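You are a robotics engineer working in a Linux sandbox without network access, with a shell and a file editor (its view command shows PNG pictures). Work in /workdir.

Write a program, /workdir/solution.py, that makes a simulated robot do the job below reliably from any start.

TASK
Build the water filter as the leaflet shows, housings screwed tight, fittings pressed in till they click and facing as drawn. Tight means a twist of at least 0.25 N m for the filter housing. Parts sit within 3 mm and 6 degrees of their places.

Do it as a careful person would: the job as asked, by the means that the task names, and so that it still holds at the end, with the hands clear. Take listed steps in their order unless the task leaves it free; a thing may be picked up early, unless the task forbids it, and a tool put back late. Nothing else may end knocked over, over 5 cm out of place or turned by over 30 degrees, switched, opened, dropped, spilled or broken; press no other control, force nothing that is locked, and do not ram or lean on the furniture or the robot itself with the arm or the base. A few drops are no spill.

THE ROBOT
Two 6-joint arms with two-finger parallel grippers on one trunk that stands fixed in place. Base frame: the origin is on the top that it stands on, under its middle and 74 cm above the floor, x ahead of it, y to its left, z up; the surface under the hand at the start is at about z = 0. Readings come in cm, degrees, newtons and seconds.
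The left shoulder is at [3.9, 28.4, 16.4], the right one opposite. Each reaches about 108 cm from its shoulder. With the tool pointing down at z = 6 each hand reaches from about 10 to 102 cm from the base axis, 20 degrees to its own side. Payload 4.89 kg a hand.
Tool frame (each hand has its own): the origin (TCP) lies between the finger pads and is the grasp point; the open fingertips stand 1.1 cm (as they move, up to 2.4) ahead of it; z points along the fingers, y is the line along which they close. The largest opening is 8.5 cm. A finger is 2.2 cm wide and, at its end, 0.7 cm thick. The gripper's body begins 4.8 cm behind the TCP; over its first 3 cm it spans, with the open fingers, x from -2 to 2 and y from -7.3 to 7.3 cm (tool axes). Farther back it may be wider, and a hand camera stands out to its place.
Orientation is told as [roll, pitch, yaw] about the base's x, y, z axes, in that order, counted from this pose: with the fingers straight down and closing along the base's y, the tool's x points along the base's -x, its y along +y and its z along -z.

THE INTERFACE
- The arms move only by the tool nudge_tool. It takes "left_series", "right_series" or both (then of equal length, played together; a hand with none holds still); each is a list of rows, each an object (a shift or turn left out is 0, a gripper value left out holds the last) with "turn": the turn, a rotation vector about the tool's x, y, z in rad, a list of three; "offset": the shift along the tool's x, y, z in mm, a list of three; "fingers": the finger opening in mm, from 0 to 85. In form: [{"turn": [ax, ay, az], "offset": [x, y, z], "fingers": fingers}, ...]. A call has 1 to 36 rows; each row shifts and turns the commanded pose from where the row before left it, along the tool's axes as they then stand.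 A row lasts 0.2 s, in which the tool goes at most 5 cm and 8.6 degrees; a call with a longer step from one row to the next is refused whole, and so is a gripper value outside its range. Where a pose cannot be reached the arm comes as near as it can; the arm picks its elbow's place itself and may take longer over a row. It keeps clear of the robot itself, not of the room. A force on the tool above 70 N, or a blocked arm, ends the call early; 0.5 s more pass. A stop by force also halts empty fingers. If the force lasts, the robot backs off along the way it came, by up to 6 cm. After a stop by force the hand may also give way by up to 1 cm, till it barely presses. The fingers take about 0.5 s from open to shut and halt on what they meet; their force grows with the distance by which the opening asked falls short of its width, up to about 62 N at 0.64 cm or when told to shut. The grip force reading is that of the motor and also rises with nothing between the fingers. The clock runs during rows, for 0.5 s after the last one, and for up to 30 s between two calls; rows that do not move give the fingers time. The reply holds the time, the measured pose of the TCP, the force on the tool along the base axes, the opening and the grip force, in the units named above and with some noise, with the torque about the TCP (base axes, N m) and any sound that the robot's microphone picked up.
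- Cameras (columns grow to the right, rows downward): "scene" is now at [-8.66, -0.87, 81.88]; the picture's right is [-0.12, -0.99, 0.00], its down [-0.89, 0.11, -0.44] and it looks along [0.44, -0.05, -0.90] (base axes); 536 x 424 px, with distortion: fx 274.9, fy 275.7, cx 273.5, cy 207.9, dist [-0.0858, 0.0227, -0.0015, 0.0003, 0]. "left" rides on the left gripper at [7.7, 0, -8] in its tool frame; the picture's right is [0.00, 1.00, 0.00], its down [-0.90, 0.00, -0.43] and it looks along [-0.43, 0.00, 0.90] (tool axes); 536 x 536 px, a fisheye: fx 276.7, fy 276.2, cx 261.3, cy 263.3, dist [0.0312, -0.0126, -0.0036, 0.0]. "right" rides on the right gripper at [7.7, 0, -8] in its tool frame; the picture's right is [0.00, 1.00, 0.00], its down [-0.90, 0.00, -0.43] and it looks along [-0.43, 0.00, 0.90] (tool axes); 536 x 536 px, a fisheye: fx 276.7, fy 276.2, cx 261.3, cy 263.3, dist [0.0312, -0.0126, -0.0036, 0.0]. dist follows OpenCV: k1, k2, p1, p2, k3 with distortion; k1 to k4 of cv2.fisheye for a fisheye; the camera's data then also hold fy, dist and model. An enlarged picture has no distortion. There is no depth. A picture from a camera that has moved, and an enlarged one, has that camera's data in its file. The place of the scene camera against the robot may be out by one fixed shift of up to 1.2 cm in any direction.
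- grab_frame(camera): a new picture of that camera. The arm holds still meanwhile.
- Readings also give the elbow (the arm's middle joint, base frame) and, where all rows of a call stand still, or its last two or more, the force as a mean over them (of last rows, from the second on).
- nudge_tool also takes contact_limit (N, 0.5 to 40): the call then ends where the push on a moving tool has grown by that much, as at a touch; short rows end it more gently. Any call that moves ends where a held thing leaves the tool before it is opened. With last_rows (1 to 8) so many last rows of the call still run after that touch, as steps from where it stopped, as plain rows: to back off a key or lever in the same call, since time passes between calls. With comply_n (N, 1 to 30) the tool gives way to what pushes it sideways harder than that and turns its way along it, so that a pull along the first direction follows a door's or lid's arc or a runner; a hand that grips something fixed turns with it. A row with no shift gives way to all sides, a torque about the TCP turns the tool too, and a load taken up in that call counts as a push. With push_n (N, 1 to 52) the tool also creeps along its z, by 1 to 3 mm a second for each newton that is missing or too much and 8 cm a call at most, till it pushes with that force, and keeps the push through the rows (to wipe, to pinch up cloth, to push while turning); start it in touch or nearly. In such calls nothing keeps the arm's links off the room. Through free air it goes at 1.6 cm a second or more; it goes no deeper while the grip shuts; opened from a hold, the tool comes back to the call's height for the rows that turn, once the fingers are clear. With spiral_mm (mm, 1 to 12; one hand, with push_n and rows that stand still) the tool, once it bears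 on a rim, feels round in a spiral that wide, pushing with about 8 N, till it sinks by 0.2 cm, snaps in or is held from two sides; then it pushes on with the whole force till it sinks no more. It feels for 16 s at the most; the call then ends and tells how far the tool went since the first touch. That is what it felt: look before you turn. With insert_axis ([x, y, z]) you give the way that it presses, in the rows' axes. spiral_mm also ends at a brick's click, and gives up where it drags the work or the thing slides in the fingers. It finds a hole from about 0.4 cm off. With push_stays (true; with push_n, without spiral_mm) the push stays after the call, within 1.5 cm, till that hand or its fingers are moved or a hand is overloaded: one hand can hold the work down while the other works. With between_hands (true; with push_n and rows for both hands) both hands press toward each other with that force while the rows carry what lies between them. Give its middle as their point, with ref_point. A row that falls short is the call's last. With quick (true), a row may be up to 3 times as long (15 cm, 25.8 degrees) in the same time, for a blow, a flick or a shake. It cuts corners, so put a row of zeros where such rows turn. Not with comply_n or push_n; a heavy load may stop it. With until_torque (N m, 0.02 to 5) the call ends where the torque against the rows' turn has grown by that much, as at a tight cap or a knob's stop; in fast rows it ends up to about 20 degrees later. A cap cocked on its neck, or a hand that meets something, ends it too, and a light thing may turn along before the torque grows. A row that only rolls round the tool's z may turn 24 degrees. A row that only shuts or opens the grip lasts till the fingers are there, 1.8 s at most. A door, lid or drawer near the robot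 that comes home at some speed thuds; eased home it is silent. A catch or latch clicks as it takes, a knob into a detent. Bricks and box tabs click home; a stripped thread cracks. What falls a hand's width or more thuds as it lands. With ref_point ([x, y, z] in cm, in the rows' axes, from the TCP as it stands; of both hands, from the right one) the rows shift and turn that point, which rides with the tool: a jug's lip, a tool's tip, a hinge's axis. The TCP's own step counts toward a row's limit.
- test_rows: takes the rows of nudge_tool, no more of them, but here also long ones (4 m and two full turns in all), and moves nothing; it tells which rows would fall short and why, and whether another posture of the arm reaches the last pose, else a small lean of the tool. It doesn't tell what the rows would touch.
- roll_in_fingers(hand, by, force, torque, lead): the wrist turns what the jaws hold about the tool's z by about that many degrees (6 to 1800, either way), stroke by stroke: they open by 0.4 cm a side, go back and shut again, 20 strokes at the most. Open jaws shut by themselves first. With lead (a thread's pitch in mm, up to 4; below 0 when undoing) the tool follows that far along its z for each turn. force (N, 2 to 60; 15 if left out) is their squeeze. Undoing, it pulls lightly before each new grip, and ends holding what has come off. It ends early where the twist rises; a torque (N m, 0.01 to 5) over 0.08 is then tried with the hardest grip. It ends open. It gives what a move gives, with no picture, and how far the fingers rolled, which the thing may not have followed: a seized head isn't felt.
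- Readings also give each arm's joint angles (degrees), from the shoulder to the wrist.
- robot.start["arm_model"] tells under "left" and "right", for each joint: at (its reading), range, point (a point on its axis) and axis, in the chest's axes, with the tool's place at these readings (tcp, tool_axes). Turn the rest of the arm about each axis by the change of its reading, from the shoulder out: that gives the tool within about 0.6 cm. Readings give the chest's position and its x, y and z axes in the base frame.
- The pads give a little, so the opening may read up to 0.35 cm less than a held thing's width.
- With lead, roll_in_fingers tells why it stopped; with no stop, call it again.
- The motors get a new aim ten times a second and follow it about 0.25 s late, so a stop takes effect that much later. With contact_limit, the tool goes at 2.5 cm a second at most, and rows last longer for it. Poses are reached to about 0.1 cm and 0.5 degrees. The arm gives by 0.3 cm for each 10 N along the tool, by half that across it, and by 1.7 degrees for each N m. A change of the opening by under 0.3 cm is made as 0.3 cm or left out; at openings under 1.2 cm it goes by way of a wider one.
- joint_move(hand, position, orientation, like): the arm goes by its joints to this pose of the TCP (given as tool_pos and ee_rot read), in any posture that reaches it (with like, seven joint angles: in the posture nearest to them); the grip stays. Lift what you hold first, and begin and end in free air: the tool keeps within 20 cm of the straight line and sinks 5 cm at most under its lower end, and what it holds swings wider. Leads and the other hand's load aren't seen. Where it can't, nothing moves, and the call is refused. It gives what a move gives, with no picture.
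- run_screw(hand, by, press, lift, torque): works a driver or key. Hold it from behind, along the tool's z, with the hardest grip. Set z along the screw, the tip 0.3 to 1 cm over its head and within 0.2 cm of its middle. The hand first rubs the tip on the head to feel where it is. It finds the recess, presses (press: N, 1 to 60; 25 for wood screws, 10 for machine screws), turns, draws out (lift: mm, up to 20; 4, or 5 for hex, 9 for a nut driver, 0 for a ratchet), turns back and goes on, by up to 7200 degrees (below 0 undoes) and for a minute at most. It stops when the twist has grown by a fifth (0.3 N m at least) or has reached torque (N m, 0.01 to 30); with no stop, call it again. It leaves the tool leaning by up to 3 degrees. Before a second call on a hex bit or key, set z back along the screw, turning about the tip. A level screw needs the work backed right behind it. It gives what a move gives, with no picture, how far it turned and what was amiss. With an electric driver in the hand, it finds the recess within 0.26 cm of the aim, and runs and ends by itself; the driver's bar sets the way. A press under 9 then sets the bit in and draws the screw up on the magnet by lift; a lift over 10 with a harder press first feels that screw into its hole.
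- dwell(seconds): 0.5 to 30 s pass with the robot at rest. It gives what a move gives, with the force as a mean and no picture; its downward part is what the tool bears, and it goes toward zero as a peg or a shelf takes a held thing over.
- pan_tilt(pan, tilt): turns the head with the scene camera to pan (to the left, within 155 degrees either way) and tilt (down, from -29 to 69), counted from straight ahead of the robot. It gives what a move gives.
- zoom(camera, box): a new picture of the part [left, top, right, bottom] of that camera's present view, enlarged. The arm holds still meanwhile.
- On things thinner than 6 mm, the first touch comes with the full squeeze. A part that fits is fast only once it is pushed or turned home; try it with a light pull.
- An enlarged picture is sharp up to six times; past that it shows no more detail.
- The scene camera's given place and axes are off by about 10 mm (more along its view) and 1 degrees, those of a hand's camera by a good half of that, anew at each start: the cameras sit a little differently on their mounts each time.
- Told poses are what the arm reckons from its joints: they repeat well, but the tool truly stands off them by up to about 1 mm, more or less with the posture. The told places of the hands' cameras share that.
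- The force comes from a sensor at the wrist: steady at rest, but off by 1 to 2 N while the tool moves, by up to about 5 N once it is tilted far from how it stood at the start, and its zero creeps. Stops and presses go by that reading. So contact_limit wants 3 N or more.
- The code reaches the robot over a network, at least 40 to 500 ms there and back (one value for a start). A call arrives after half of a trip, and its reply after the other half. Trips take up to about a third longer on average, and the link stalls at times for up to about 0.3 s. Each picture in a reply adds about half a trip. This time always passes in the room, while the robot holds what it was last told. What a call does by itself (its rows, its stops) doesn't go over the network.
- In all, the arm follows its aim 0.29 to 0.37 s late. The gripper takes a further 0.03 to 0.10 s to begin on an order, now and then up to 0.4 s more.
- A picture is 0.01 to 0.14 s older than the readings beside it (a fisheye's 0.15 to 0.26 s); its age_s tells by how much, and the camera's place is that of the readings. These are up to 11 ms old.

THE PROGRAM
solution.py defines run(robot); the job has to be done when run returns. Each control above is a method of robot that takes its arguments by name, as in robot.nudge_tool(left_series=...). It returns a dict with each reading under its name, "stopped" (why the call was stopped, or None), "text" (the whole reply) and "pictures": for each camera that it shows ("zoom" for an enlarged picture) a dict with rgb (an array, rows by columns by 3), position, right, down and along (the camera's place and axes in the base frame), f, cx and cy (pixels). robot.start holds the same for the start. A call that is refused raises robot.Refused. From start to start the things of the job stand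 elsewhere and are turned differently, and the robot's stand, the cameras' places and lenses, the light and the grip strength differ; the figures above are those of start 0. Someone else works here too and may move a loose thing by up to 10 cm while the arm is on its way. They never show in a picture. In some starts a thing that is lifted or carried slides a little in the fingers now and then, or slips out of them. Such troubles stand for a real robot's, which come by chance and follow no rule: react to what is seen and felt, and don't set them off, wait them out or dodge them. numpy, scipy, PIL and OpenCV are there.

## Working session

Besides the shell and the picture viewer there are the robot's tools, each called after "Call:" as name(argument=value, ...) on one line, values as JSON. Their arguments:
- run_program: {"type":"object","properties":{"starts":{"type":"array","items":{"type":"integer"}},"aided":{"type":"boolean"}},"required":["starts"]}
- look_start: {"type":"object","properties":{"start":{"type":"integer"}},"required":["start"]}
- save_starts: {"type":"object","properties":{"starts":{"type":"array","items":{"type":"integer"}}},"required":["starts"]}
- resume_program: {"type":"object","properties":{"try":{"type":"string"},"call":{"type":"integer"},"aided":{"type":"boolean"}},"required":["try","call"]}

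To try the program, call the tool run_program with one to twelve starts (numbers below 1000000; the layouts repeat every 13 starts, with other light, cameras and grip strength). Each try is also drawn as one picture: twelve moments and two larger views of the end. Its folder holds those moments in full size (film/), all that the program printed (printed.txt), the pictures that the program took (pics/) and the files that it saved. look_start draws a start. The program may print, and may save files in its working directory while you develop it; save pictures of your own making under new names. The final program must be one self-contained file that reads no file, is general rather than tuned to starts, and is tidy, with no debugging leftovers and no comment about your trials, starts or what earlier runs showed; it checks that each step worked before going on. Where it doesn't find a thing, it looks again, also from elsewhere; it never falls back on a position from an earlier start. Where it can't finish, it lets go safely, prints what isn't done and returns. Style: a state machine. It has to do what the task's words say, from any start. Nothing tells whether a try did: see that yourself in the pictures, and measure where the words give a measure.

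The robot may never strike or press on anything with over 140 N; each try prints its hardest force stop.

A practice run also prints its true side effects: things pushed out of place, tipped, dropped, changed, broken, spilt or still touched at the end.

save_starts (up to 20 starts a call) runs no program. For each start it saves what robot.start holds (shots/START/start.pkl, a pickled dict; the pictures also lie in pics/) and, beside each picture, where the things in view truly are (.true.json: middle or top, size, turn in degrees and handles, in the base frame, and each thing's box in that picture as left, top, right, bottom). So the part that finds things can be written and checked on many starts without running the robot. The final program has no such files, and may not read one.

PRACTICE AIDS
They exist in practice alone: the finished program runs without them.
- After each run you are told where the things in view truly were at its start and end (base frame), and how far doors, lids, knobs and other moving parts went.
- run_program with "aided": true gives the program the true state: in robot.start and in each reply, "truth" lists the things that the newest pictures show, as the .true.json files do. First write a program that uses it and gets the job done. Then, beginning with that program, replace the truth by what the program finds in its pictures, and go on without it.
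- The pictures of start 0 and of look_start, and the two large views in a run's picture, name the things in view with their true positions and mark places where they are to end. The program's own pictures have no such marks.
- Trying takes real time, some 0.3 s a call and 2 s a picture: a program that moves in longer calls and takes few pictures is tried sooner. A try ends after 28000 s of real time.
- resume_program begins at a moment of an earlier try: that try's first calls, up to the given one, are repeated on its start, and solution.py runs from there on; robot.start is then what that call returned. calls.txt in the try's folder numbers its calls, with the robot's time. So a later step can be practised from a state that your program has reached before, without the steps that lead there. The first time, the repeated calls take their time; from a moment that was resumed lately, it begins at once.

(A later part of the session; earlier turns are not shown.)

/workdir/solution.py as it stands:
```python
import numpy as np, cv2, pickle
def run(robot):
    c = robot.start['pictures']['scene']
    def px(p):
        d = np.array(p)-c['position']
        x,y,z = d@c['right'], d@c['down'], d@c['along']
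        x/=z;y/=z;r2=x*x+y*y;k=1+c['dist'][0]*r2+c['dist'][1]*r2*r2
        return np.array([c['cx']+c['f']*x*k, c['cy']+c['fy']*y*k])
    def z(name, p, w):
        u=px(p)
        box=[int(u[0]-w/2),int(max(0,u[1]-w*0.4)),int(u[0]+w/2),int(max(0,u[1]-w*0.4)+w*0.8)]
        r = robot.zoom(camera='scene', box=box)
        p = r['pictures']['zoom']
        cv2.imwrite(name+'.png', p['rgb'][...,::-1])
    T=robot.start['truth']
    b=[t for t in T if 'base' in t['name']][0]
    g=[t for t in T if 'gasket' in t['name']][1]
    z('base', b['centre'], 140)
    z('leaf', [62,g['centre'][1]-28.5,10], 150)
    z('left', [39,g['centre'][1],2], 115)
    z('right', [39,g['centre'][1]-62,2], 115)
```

Call:
save_starts(starts=[13,14,15,26,1300,500000])

```text
shots/13: start.pkl, pics/000_scene.true.json, pics/000_right.true.json, pics/000_left.true.json
shots/14: start.pkl, pics/000_scene.true.json, pics/000_right.true.json, pics/000_left.true.json
shots/15: start.pkl, pics/000_scene.true.json, pics/000_right.true.json, pics/000_left.true.json
shots/26: start.pkl, pics/000_scene.true.json, pics/000_right.true.json, pics/000_left.true.json
shots/1300: start.pkl, pics/000_scene.true.json, pics/000_right.true.json, pics/000_left.true.json
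shots/500000: start.pkl, pics/000_scene.true.json, pics/000_right.true.json, pics/000_left.true.json
```

```bash
cd /workdir; python3 -c "
import json
for s in [0,13,26,1300,1,14,2,15,500000]:
    T=json.load(open(f'shots/{s}/pics/000_scene.true.json'))['things']
    print(s,[ (t['centre'],t['yaw']) for t in T[0:1]+T[2:4]+T[-2:]])
import cv2,numpy as np
S=[0,1,2,3,5,6,7,8,9,10,11,12]
def m(n,out,S,cols=3):
    ims=[]
    for s in S:
        im=cv2.resize(cv2.imread(f'runs/004_start{s}/{n}.png'),(536,424))
        cv2.putText(im,str(s),(5,25),0,0.8,(0,255,255),2); ims.append(im)
    cv2.imwrite(out,np.vstack([np.hstack(ims[i:i+cols]) for i in range(0,len(ims),cols)]))
for n in ['leaf','base','left','right']: m(n,f'v/{n}.png',S)
"
```

```text
0 [([28.4, -3.1, 2.5], 160.0), ([44.5, 31.3, 5.3], 170.0), ([50.1, 38.8, 1.4], 22.0), ([35.5, -22.5, 1.4], 94.0), ([31.1, -27.9, 1.9], 57.0)]
13 [([28.4, -3.1, 2.5], 160.0), ([44.5, 31.3, 5.3], 170.0), ([50.1, 38.8, 1.4], 22.0), ([35.5, -22.5, 1.4], 94.0), ([31.1, -27.9, 1.9], 57.0)]
26 [([28.4, -3.1, 2.5], 160.0), ([44.5, 31.3, 5.3], 170.0), ([50.1, 38.8, 1.4], 22.0), ([35.5, -22.5, 1.4], 94.0), ([31.1, -27.9, 1.9], 57.0)]
1300 [([28.4, -3.1, 2.5], 160.0), ([44.5, 31.3, 5.3], 170.0), ([50.1, 38.8, 1.4], 22.0), ([35.5, -22.5, 1.4], 94.0), ([31.1, -27.9, 1.9], 57.0)]
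1 [([31.8, -1.1, 2.5], -142.0), ([44.5, 28.5, 5.3], -90.0), ([36.8, 36.3, 2.4], -90.0), ([48.2, -33.9, 1.9], 75.0), ([31.1, -37.6, 1.9], -127.0)]
14 [([31.8, -1.1, 2.5], -142.0), ([44.5, 28.5, 5.3], -90.0), ([36.8, 36.3, 2.4], -90.0), ([48.2, -33.9, 1.9], 75.0), ([31.1, -37.6, 1.9], -127.0)]
2 [([28.1, -1.3, 2.5], -36.0), ([49.0, 25.1, 5.3], -40.0), ([43.2, 36.5, 2.2], -176.0), ([29.2, -28.4, 3.5], -90.0), ([30.3, -37.1, 1.9], 82.0)]
15 [([28.1, -1.3, 2.5], -36.0), ([49.0, 25.1, 5.3], -40.0), ([43.2, 36.5, 2.2], -176.0), ([29.2, -28.4, 3.5], -90.0), ([30.3, -37.1, 1.9], 82.0)]
500000 [([25.7, -0.1, 2.5], -179.0), ([43.9, 16.6, 5.3], -32.0), ([38.7, 30.3, 2.2], -80.0), ([29.5, -27.5, 1.9], 110.0), ([40.0, -37.9, 1.9], -88.0)]
```

View /workdir/v/leaf.png

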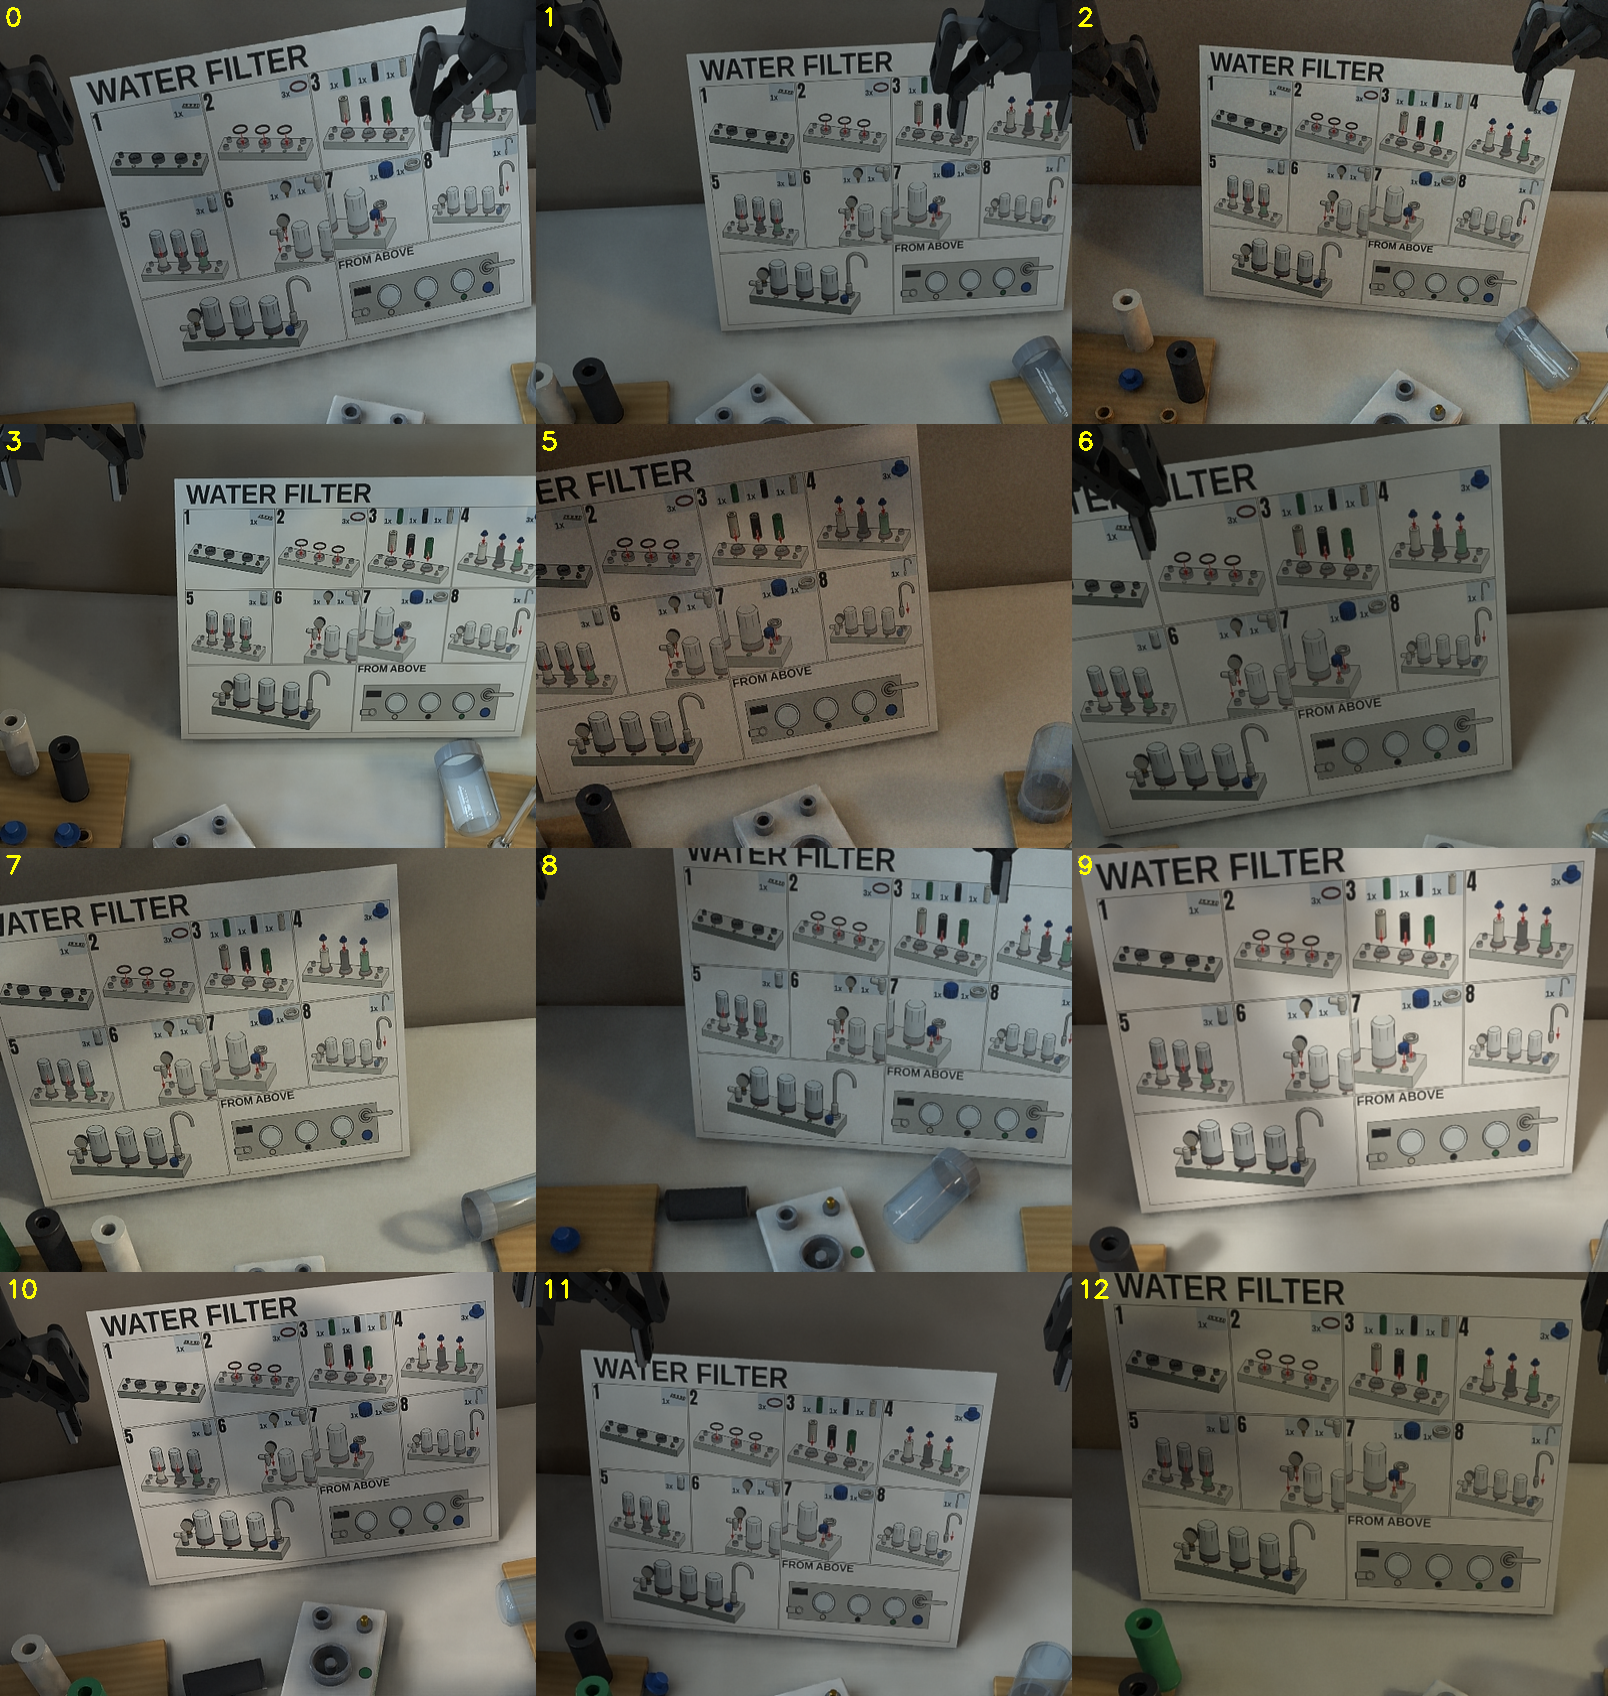

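View /workdir/v/right.png

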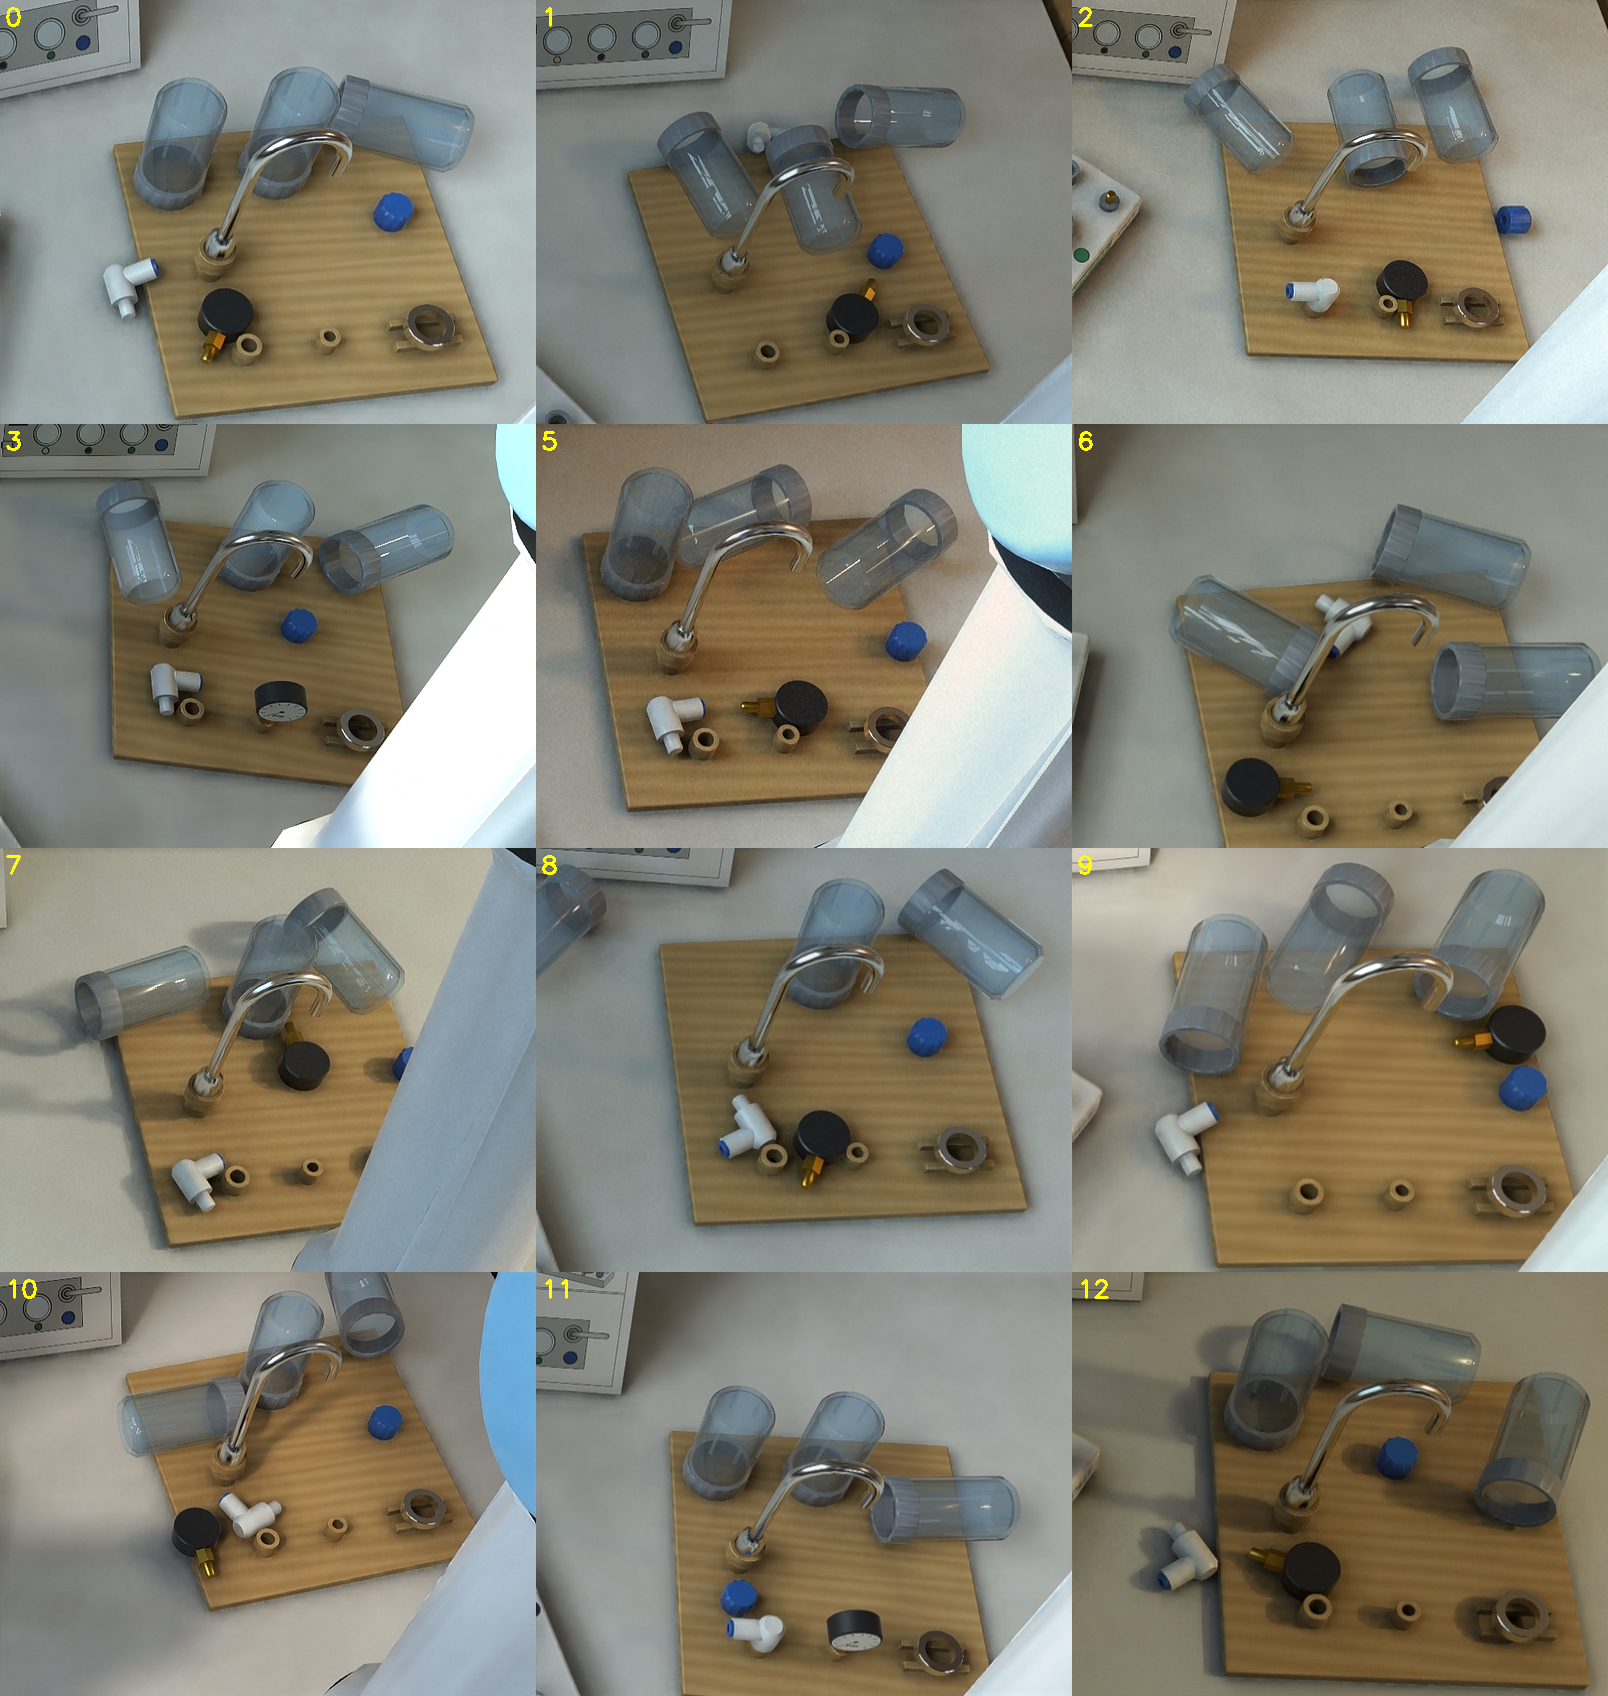

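View /workdir/v/left.png

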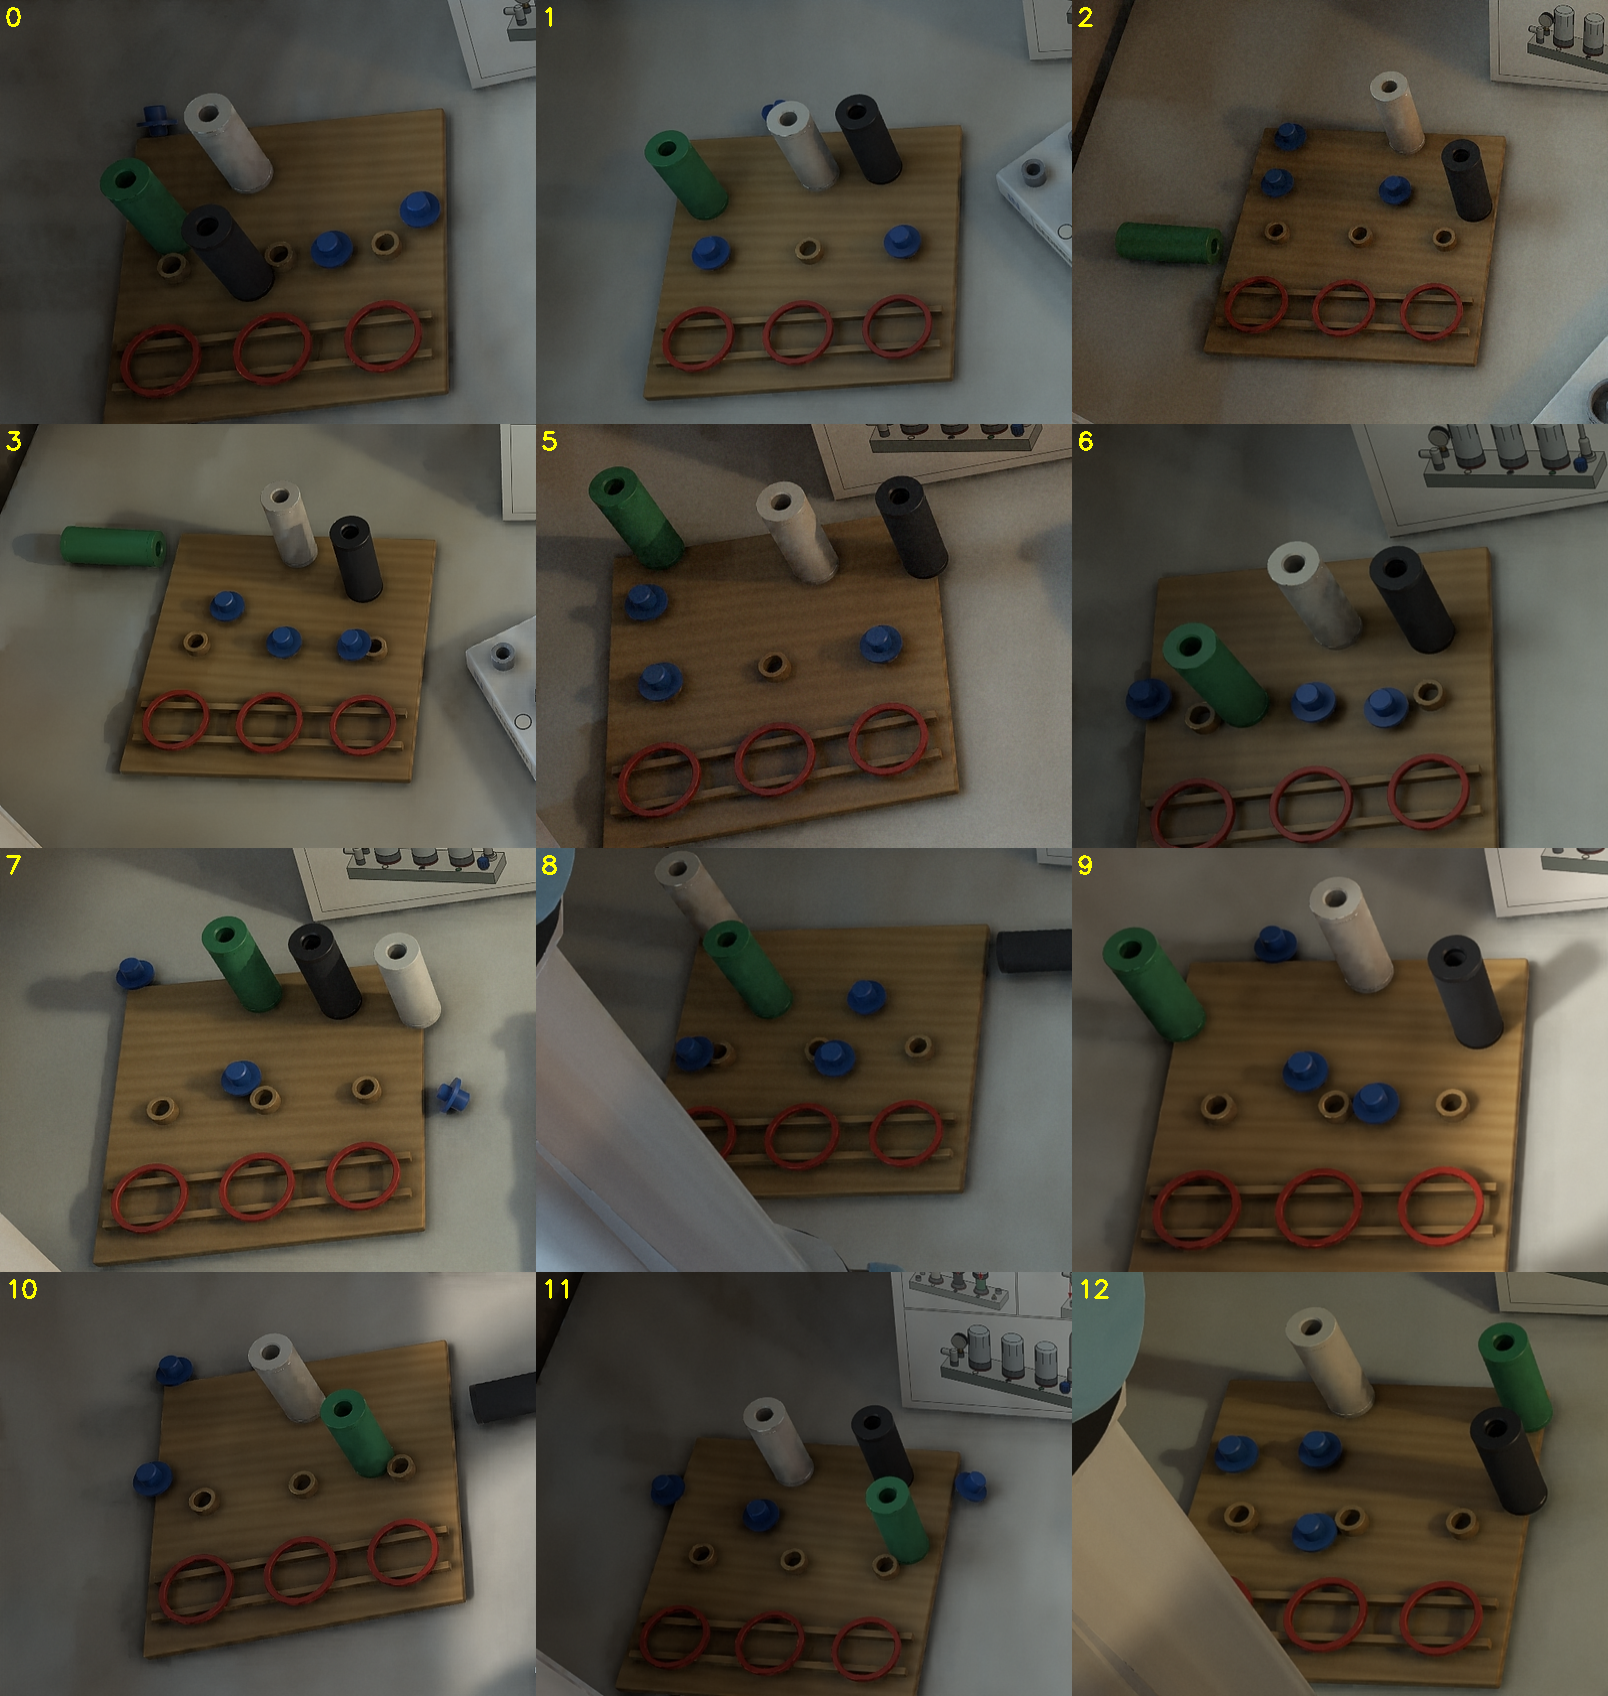

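View /workdir/v/base.png

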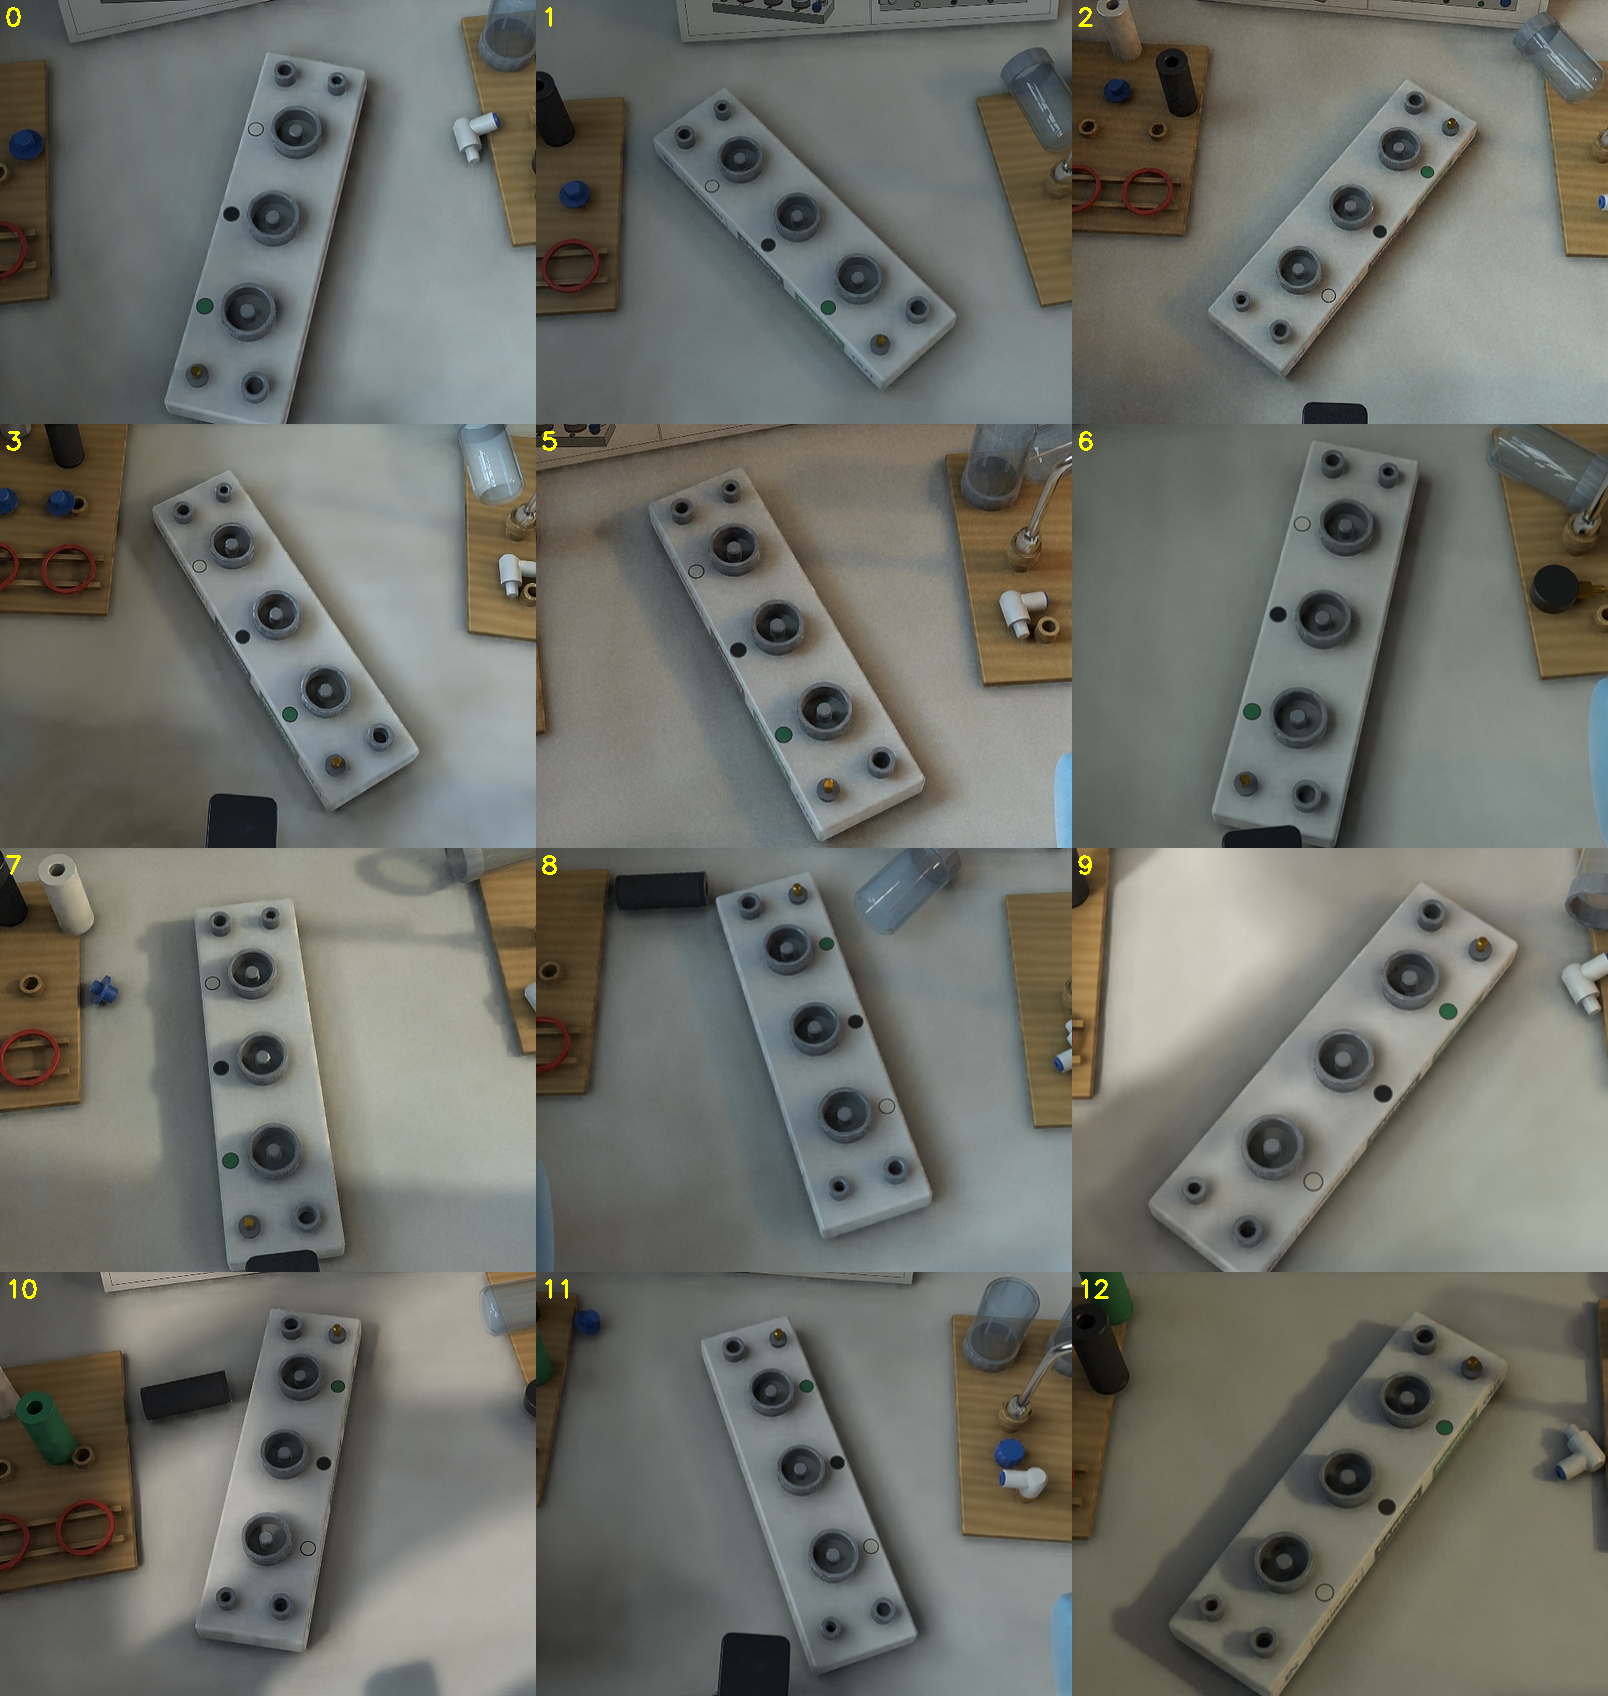

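```bash
mkdir -p /workdir/src /workdir/exp; cd /workdir
cat > exp/base.py <<'E'
import numpy as np, cv2, pickle, time, json
from scipy.spatial.transform import Rotation as Rot
R0=np.diag([-1.,1,-1])
def rv(v): return Rot.from_rotvec(v).as_matrix()
def rz(d): return rv([0,0,np.radians(d)])
def ry(d): return rv([0,np.radians(d),0])
def rx(d): return rv([np.radians(d),0,0])
def unit(v): v=np.array(v,float); return v/np.linalg.norm(v)
class X:
    def __init__(s,robot):
        s.r=robot; s.last=robot.start; s.log=[]
    def pose(s,h):
        return np.array(s.last[h+'_tool_pos']), Rot.from_euler('xyz',s.last[h+'_ee_rot'],degrees=True).as_matrix()@R0
    def rows(s,h,p,R,f=None,step=4.5,ang=8,n=None):
        p0,Ra=s.pose(h); p=np.array(p,float)
        w=Rot.from_matrix(Ra.T@R).as_rotvec()
        n=n or int(max(1,np.ceil(np.linalg.norm(p-p0)/step),np.ceil(np.degrees(np.linalg.norm(w))/ang)))
        rows=[]
        for i in range(n):
            Ri=Ra@rv(w*i/n)
            row=dict(turn=list(map(float,w/n)),offset=list(map(float,Ri.T@(p-p0)*10/n)))
            if f is not None: row['fingers']=float(f*10)
            rows.append(row)
        return rows
    def call(s,name,**k):
        t=time.time()
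        r=getattr(s.r,name)(**k)
        if 'left_tool_pos' in r: s.last=r
        s.dt=time.time()-t
        return r
    def move(s,h,p,R,f=None,step=4.5,ang=8,v=False,**k):
        rows=s.rows(h,p,R,f,step,ang)
        for i in range(0,len(rows),36):
            r=s.call('nudge_tool',**{h+'_series':rows[i:i+36]},**k)
            if r['stopped']: break
        p1,R1=s.pose(h)
        if v or r['stopped'] or np.linalg.norm(p1-p)>0.2:
            print('move',h,'err',np.round(p1-p,2),np.round(np.degrees(Rot.from_matrix(R.T@R1).as_rotvec()),1),r['stopped'],'F',r[h+'_force'],'w',r[h+'_grip_width'],r[h+'_grip_force'],'q',r[h+'_joint angles'],'pics',list(r.get('pictures',{})),'%.1fs'%s.dt)
        return r
    def grip(s,h,f,n=1):
        return s.call('nudge_tool',**{h+'_series':[dict(fingers=float(f*10))]*n})
    def px(s,h,P):
        p,R=s.pose(h)
        d=R.T@(np.array(P,float)-p)-np.array([7.7,0,-8])
        x,y,z=d[1],d@[-.9015,0,-.4329],d@[-.4329,0,.9015]
        r=np.hypot(x,y); th=np.arctan2(r,z)
        c=s.r.start['pictures'][h] if h in s.r.start.get('pictures',{}) else dict(f=276.7,cx=264,cy=264)
        return np.array([c['cx'],c['cy']])+c['f']*th*(1+.03*th*th)*np.array([x,y])/max(r,1e-9), np.linalg.norm(d)
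    def zoom(s,h,P,size,name):
        u,d=s.px(h,P); w=max(45,276*size/d/2)
        box=[int(np.clip(x,0,536)) for x in (u[0]-w,u[1]-w,u[0]+w,u[1]+w)]
        r=s.call('zoom',camera=h,box=box)
        pic=r['pictures']['zoom']
        s.log.append(dict(name=name,hand=h,pic=pic,pose=s.pose(h),box=box,q=s.last[h+'_joint angles']))
        cv2.imwrite(name+'.png',pic['rgb'][...,::-1])
        return pic
    def look(s,h,P,dist,az,el,name,size):
        # camera on the line from P; az = direction from P to the camera; el = angle off vertical
        R=rz(az+180)@ry(-(el-25.65))@R0
        along=R@np.array([-.4329,0,.9015])
        p=np.array(P)-along*dist-R@np.array([7.7,0,-8])
        s.move(h,p,R)
        s.call('dwell',seconds=0.5)
        return s.zoom(h,P,size,name)
    def save(s):
        pickle.dump(s.log,open('log.pkl','wb'))
E
cat > mk.sh <<'E'
#!/bin/bash
cat /workdir/exp/base.py "$1" > /workdir/solution.py
E
chmod +x mk.sh
cat > exp/e1.py <<'E'
def run(robot):
    x=X(robot)
    r=x.move('left',[40,30,35],R0,v=True); print(r['text']); print(r.keys())
    B=[23.9,-3.1,5]
    i=0
    for az,el,d in [(180,0,38),(90,10,38),(270,10,38),(230,35,36),(140,35,36)]:
        x.look('right',B,d,az,el,f'b{i}',38); i+=1
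        print(x.last['right_joint angles'],x.dt,{k:v for k,v in x.log[-1]['pic'].items() if k!='rgb'})
    x.move('right',[35,-25,32],R0)
    for n,P,sz in [('gauge',[24.2,-30.5,4],8),('elbow',[24.2,-23.4,3.5],8),('collar',[24.2,-38,2.3],8),('knob',[27.5,-22,2],6),('spout',[31.5,-25,9],22),('hous',[39.8,-22.1,6],14),('hous2',[36.1,-39.8,3.7],14)]:
        for j,(az,el) in enumerate([(180,0),(180,30),(120,35)]):
            x.look('right',P,36,az,el,f'{n}{j}',sz)
    x.save()
E
./mk.sh exp/e1.py
```

```text
(no output)
```

Call:
run_program(starts=[11])

```text
start 11: the program ran to its end; ended at 100 s after 80 calls; force stops 0; side effects: none; picture: runs/006_start11/film.png
truly, at the start (base frame, cm): water filter base middle [23.9, -3.1, 2.5], turned 22.0 degrees; red gasket middle [24.2, 41.3, 2.1], turned -90.0 degrees; white filter cartridge middle [41.0, 35.8, 5.3], turned -121.0 degrees; blue cartridge plug middle [35.8, 37.2, 2.2], turned 176.0 degrees; red gasket middle [24.2, 33.5, 2.1], turned -90.0 degrees; black filter cartridge middle [40.8, 26.8, 5.3], turned 1.0 degrees; blue cartridge plug middle [40.3, 19.8, 1.2], turned 43.0 degrees; red gasket middle [24.2, 25.7, 2.1], turned -90.0 degrees; green filter cartridge middle [34.1, 24.2, 5.3], turned -97.0 degrees; blue cartridge plug middle [38.3, 46.5, 1.2], turned -67.0 degrees; spout collar middle [24.2, -38.0, 2.3], turned -90.0 degrees; filter housing middle [39.8, -22.1, 6.0], turned -90.0 degrees; filter housing middle [39.8, -30.5, 6.0], turned -90.0 degrees; filter housing middle [36.1, -39.8, 3.7], turned 91.0 degrees; inlet elbow middle [24.2, -23.4, 3.5], turned -90.0 degrees; pressure gauge middle [24.2, -30.5, 4.4], turned -90.0 degrees
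truly, at the end (base frame, cm): water filter base middle [23.9, -3.1, 2.5], turned 22.0 degrees; red gasket middle [24.2, 41.3, 2.1], turned -90.0 degrees; white filter cartridge middle [41.0, 35.8, 5.3], turned -121.0 degrees; blue cartridge plug middle [35.8, 37.2, 2.2], turned 176.0 degrees; red gasket middle [24.2, 33.5, 2.1], turned -90.0 degrees; black filter cartridge middle [40.8, 26.8, 5.3], turned 1.0 degrees; blue cartridge plug middle [40.3, 19.8, 1.2], turned 43.0 degrees; red gasket middle [24.2, 25.7, 2.1], turned -90.0 degrees; green filter cartridge middle [34.1, 24.2, 5.3], turned -97.0 degrees; blue cartridge plug middle [38.3, 46.5, 1.2], turned -67.0 degrees; spout collar middle [24.2, -38.0, 2.3], turned -90.0 degrees; filter housing middle [39.8, -22.1, 6.0], turned -90.0 degrees; filter housing middle [39.8, -30.5, 6.0], turned -90.0 degrees; filter housing middle [36.1, -39.8, 3.7], turned 91.0 degrees; inlet elbow middle [24.2, -23.4, 3.5], turned -90.0 degrees; pressure gauge middle [24.2, -30.5, 4.4], turned -90.0 degrees
es', 'left_elbow', 'right_tool_pos', 'right_ee_rot', 'right_force', 'right_wrist_torque', 'right_grip_width', 'right_grip_force', 'right_joint angles', 'right_elbow', "left joints allow a turn about the tool's z of", 'chest position', 'chest axes', 'head pan, tilt', 'pictures'])
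[35.3, 0.1, 0.0, 91.2, 69.8, 75.7, 32.5] 1.2539174556732178 {'position': array([23.96, -2.97, 43.01]), 'right': array([-0.0014,  1.    , -0.0049]), 'down': array([ 1.    ,  0.0013, -0.0031]), 'along': array([-0.0031, -0.0048, -1.    ]), 'f': 451.8, 'cx': 267.4, 'cy': 268.5, 'age_s': 0.225}
[41.5, -18.1, 0.0, 112.0, 104.6, 78.4, 132.5] 0.7537441253662109 {'position': array([23.93,  3.59, 42.41]), 'right': array([1.0e+00, 2.0e-04, 4.4e-03]), 'down': array([-6.000e-04, -9.853e-01,  1.709e-01]), 'along': array([ 0.0044, -0.1709, -0.9853]), 'f': 450.7, 'cx': 270.8, 'cy': 268.5, 'age_s': 0.204}
[51.5, -4.5, 0.0, 95.5, 78.6, 99.4, -37.1] 0.7848870754241943 {'position': array([23.81, -9.64, 42.38]), 'right': array([-1.    ,  0.0088,  0.001 ]), 'down': array([0.0089, 0.9851, 0.1721]), 'along': array([ 6.000e-04,  1.721e-01, -9.851e-01]), 'f': 450.7, 'cx': 270.8, 'cy': 270.8, 'age_s': 0.205}
[44.9, -35.2, 0.0, 126.8, 100.9, 89.1, -5.3] 0.757157564163208 {'position': array([ 10.73, -18.87,  34.41]), 'right': array([-7.695e-01,  6.386e-01, -2.000e-04]), 'down': array([0.5238, 0.6314, 0.5717]), 'along': array([ 0.3653,  0.4399, -0.8204]), 'f': 416.4, 'cx': 269.5, 'cy': 268.5, 'age_s': 0.231}
[67.5, -1.5, 0.0, 101.2, 96.7, 99.1, 107.7] 0.8883256912231445 {'position': array([ 8.  , 10.26, 34.45]), 'right': array([ 0.6422,  0.7665, -0.0026]), 'down': array([ 0.6278, -0.524 ,  0.5757]), 'along': array([ 0.44  , -0.3714, -0.8177]), 'f': 418.3, 'cx': 267.4, 'cy': 271.8, 'age_s': 0.203}
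move right err [-0.01 -0.06 -0.2 ] [-0.5  0.1  0.3] None F [-0.3, 1.3, 0.8] w 8.51 0.1 q [6.4, -25.8, 0.0, 113.8, 88.0, 89.5, 6.7] pics [] 1.8s
move right err [ 0.09  0.21 -0.1 ] [-0.  -0.2 -0.1] None F [0.3, 0.1, 0.8] w 8.51 0.2 q [-26.2, -74.1, 0.0, 128.1, 58.1, 87.9, -26.2] pics [] 1.4s
move right err [-0.14 -0.17  0.07] [ 0.1  0.1 -0.2] None F [-0.4, 0.2, 0.8] w 8.51 0.0 q [37.7, -37.5, 0.0, 126.2, 87.4, 99.1, 97.6] pics [] 1.9s
move right err [-0.15 -0.13 -0.04] [-0.3 -0.2  0.3] None F [0.1, 1.7, 0.7] w 8.51 0.1 q [-18.0, -26.6, 0.0, 117.6, 66.5, 97.3, -16.0] pics [] 1.9s
move right err [5.13 0.01 0.64] [-0.1 11.7  0.1] None F [0.6, 0.6, 0.5] w 8.51 0.0 q [-37.9, -58.3, 0.0, 128.9, 64.7, 94.5, -37.5] pics [] 1.1s
```

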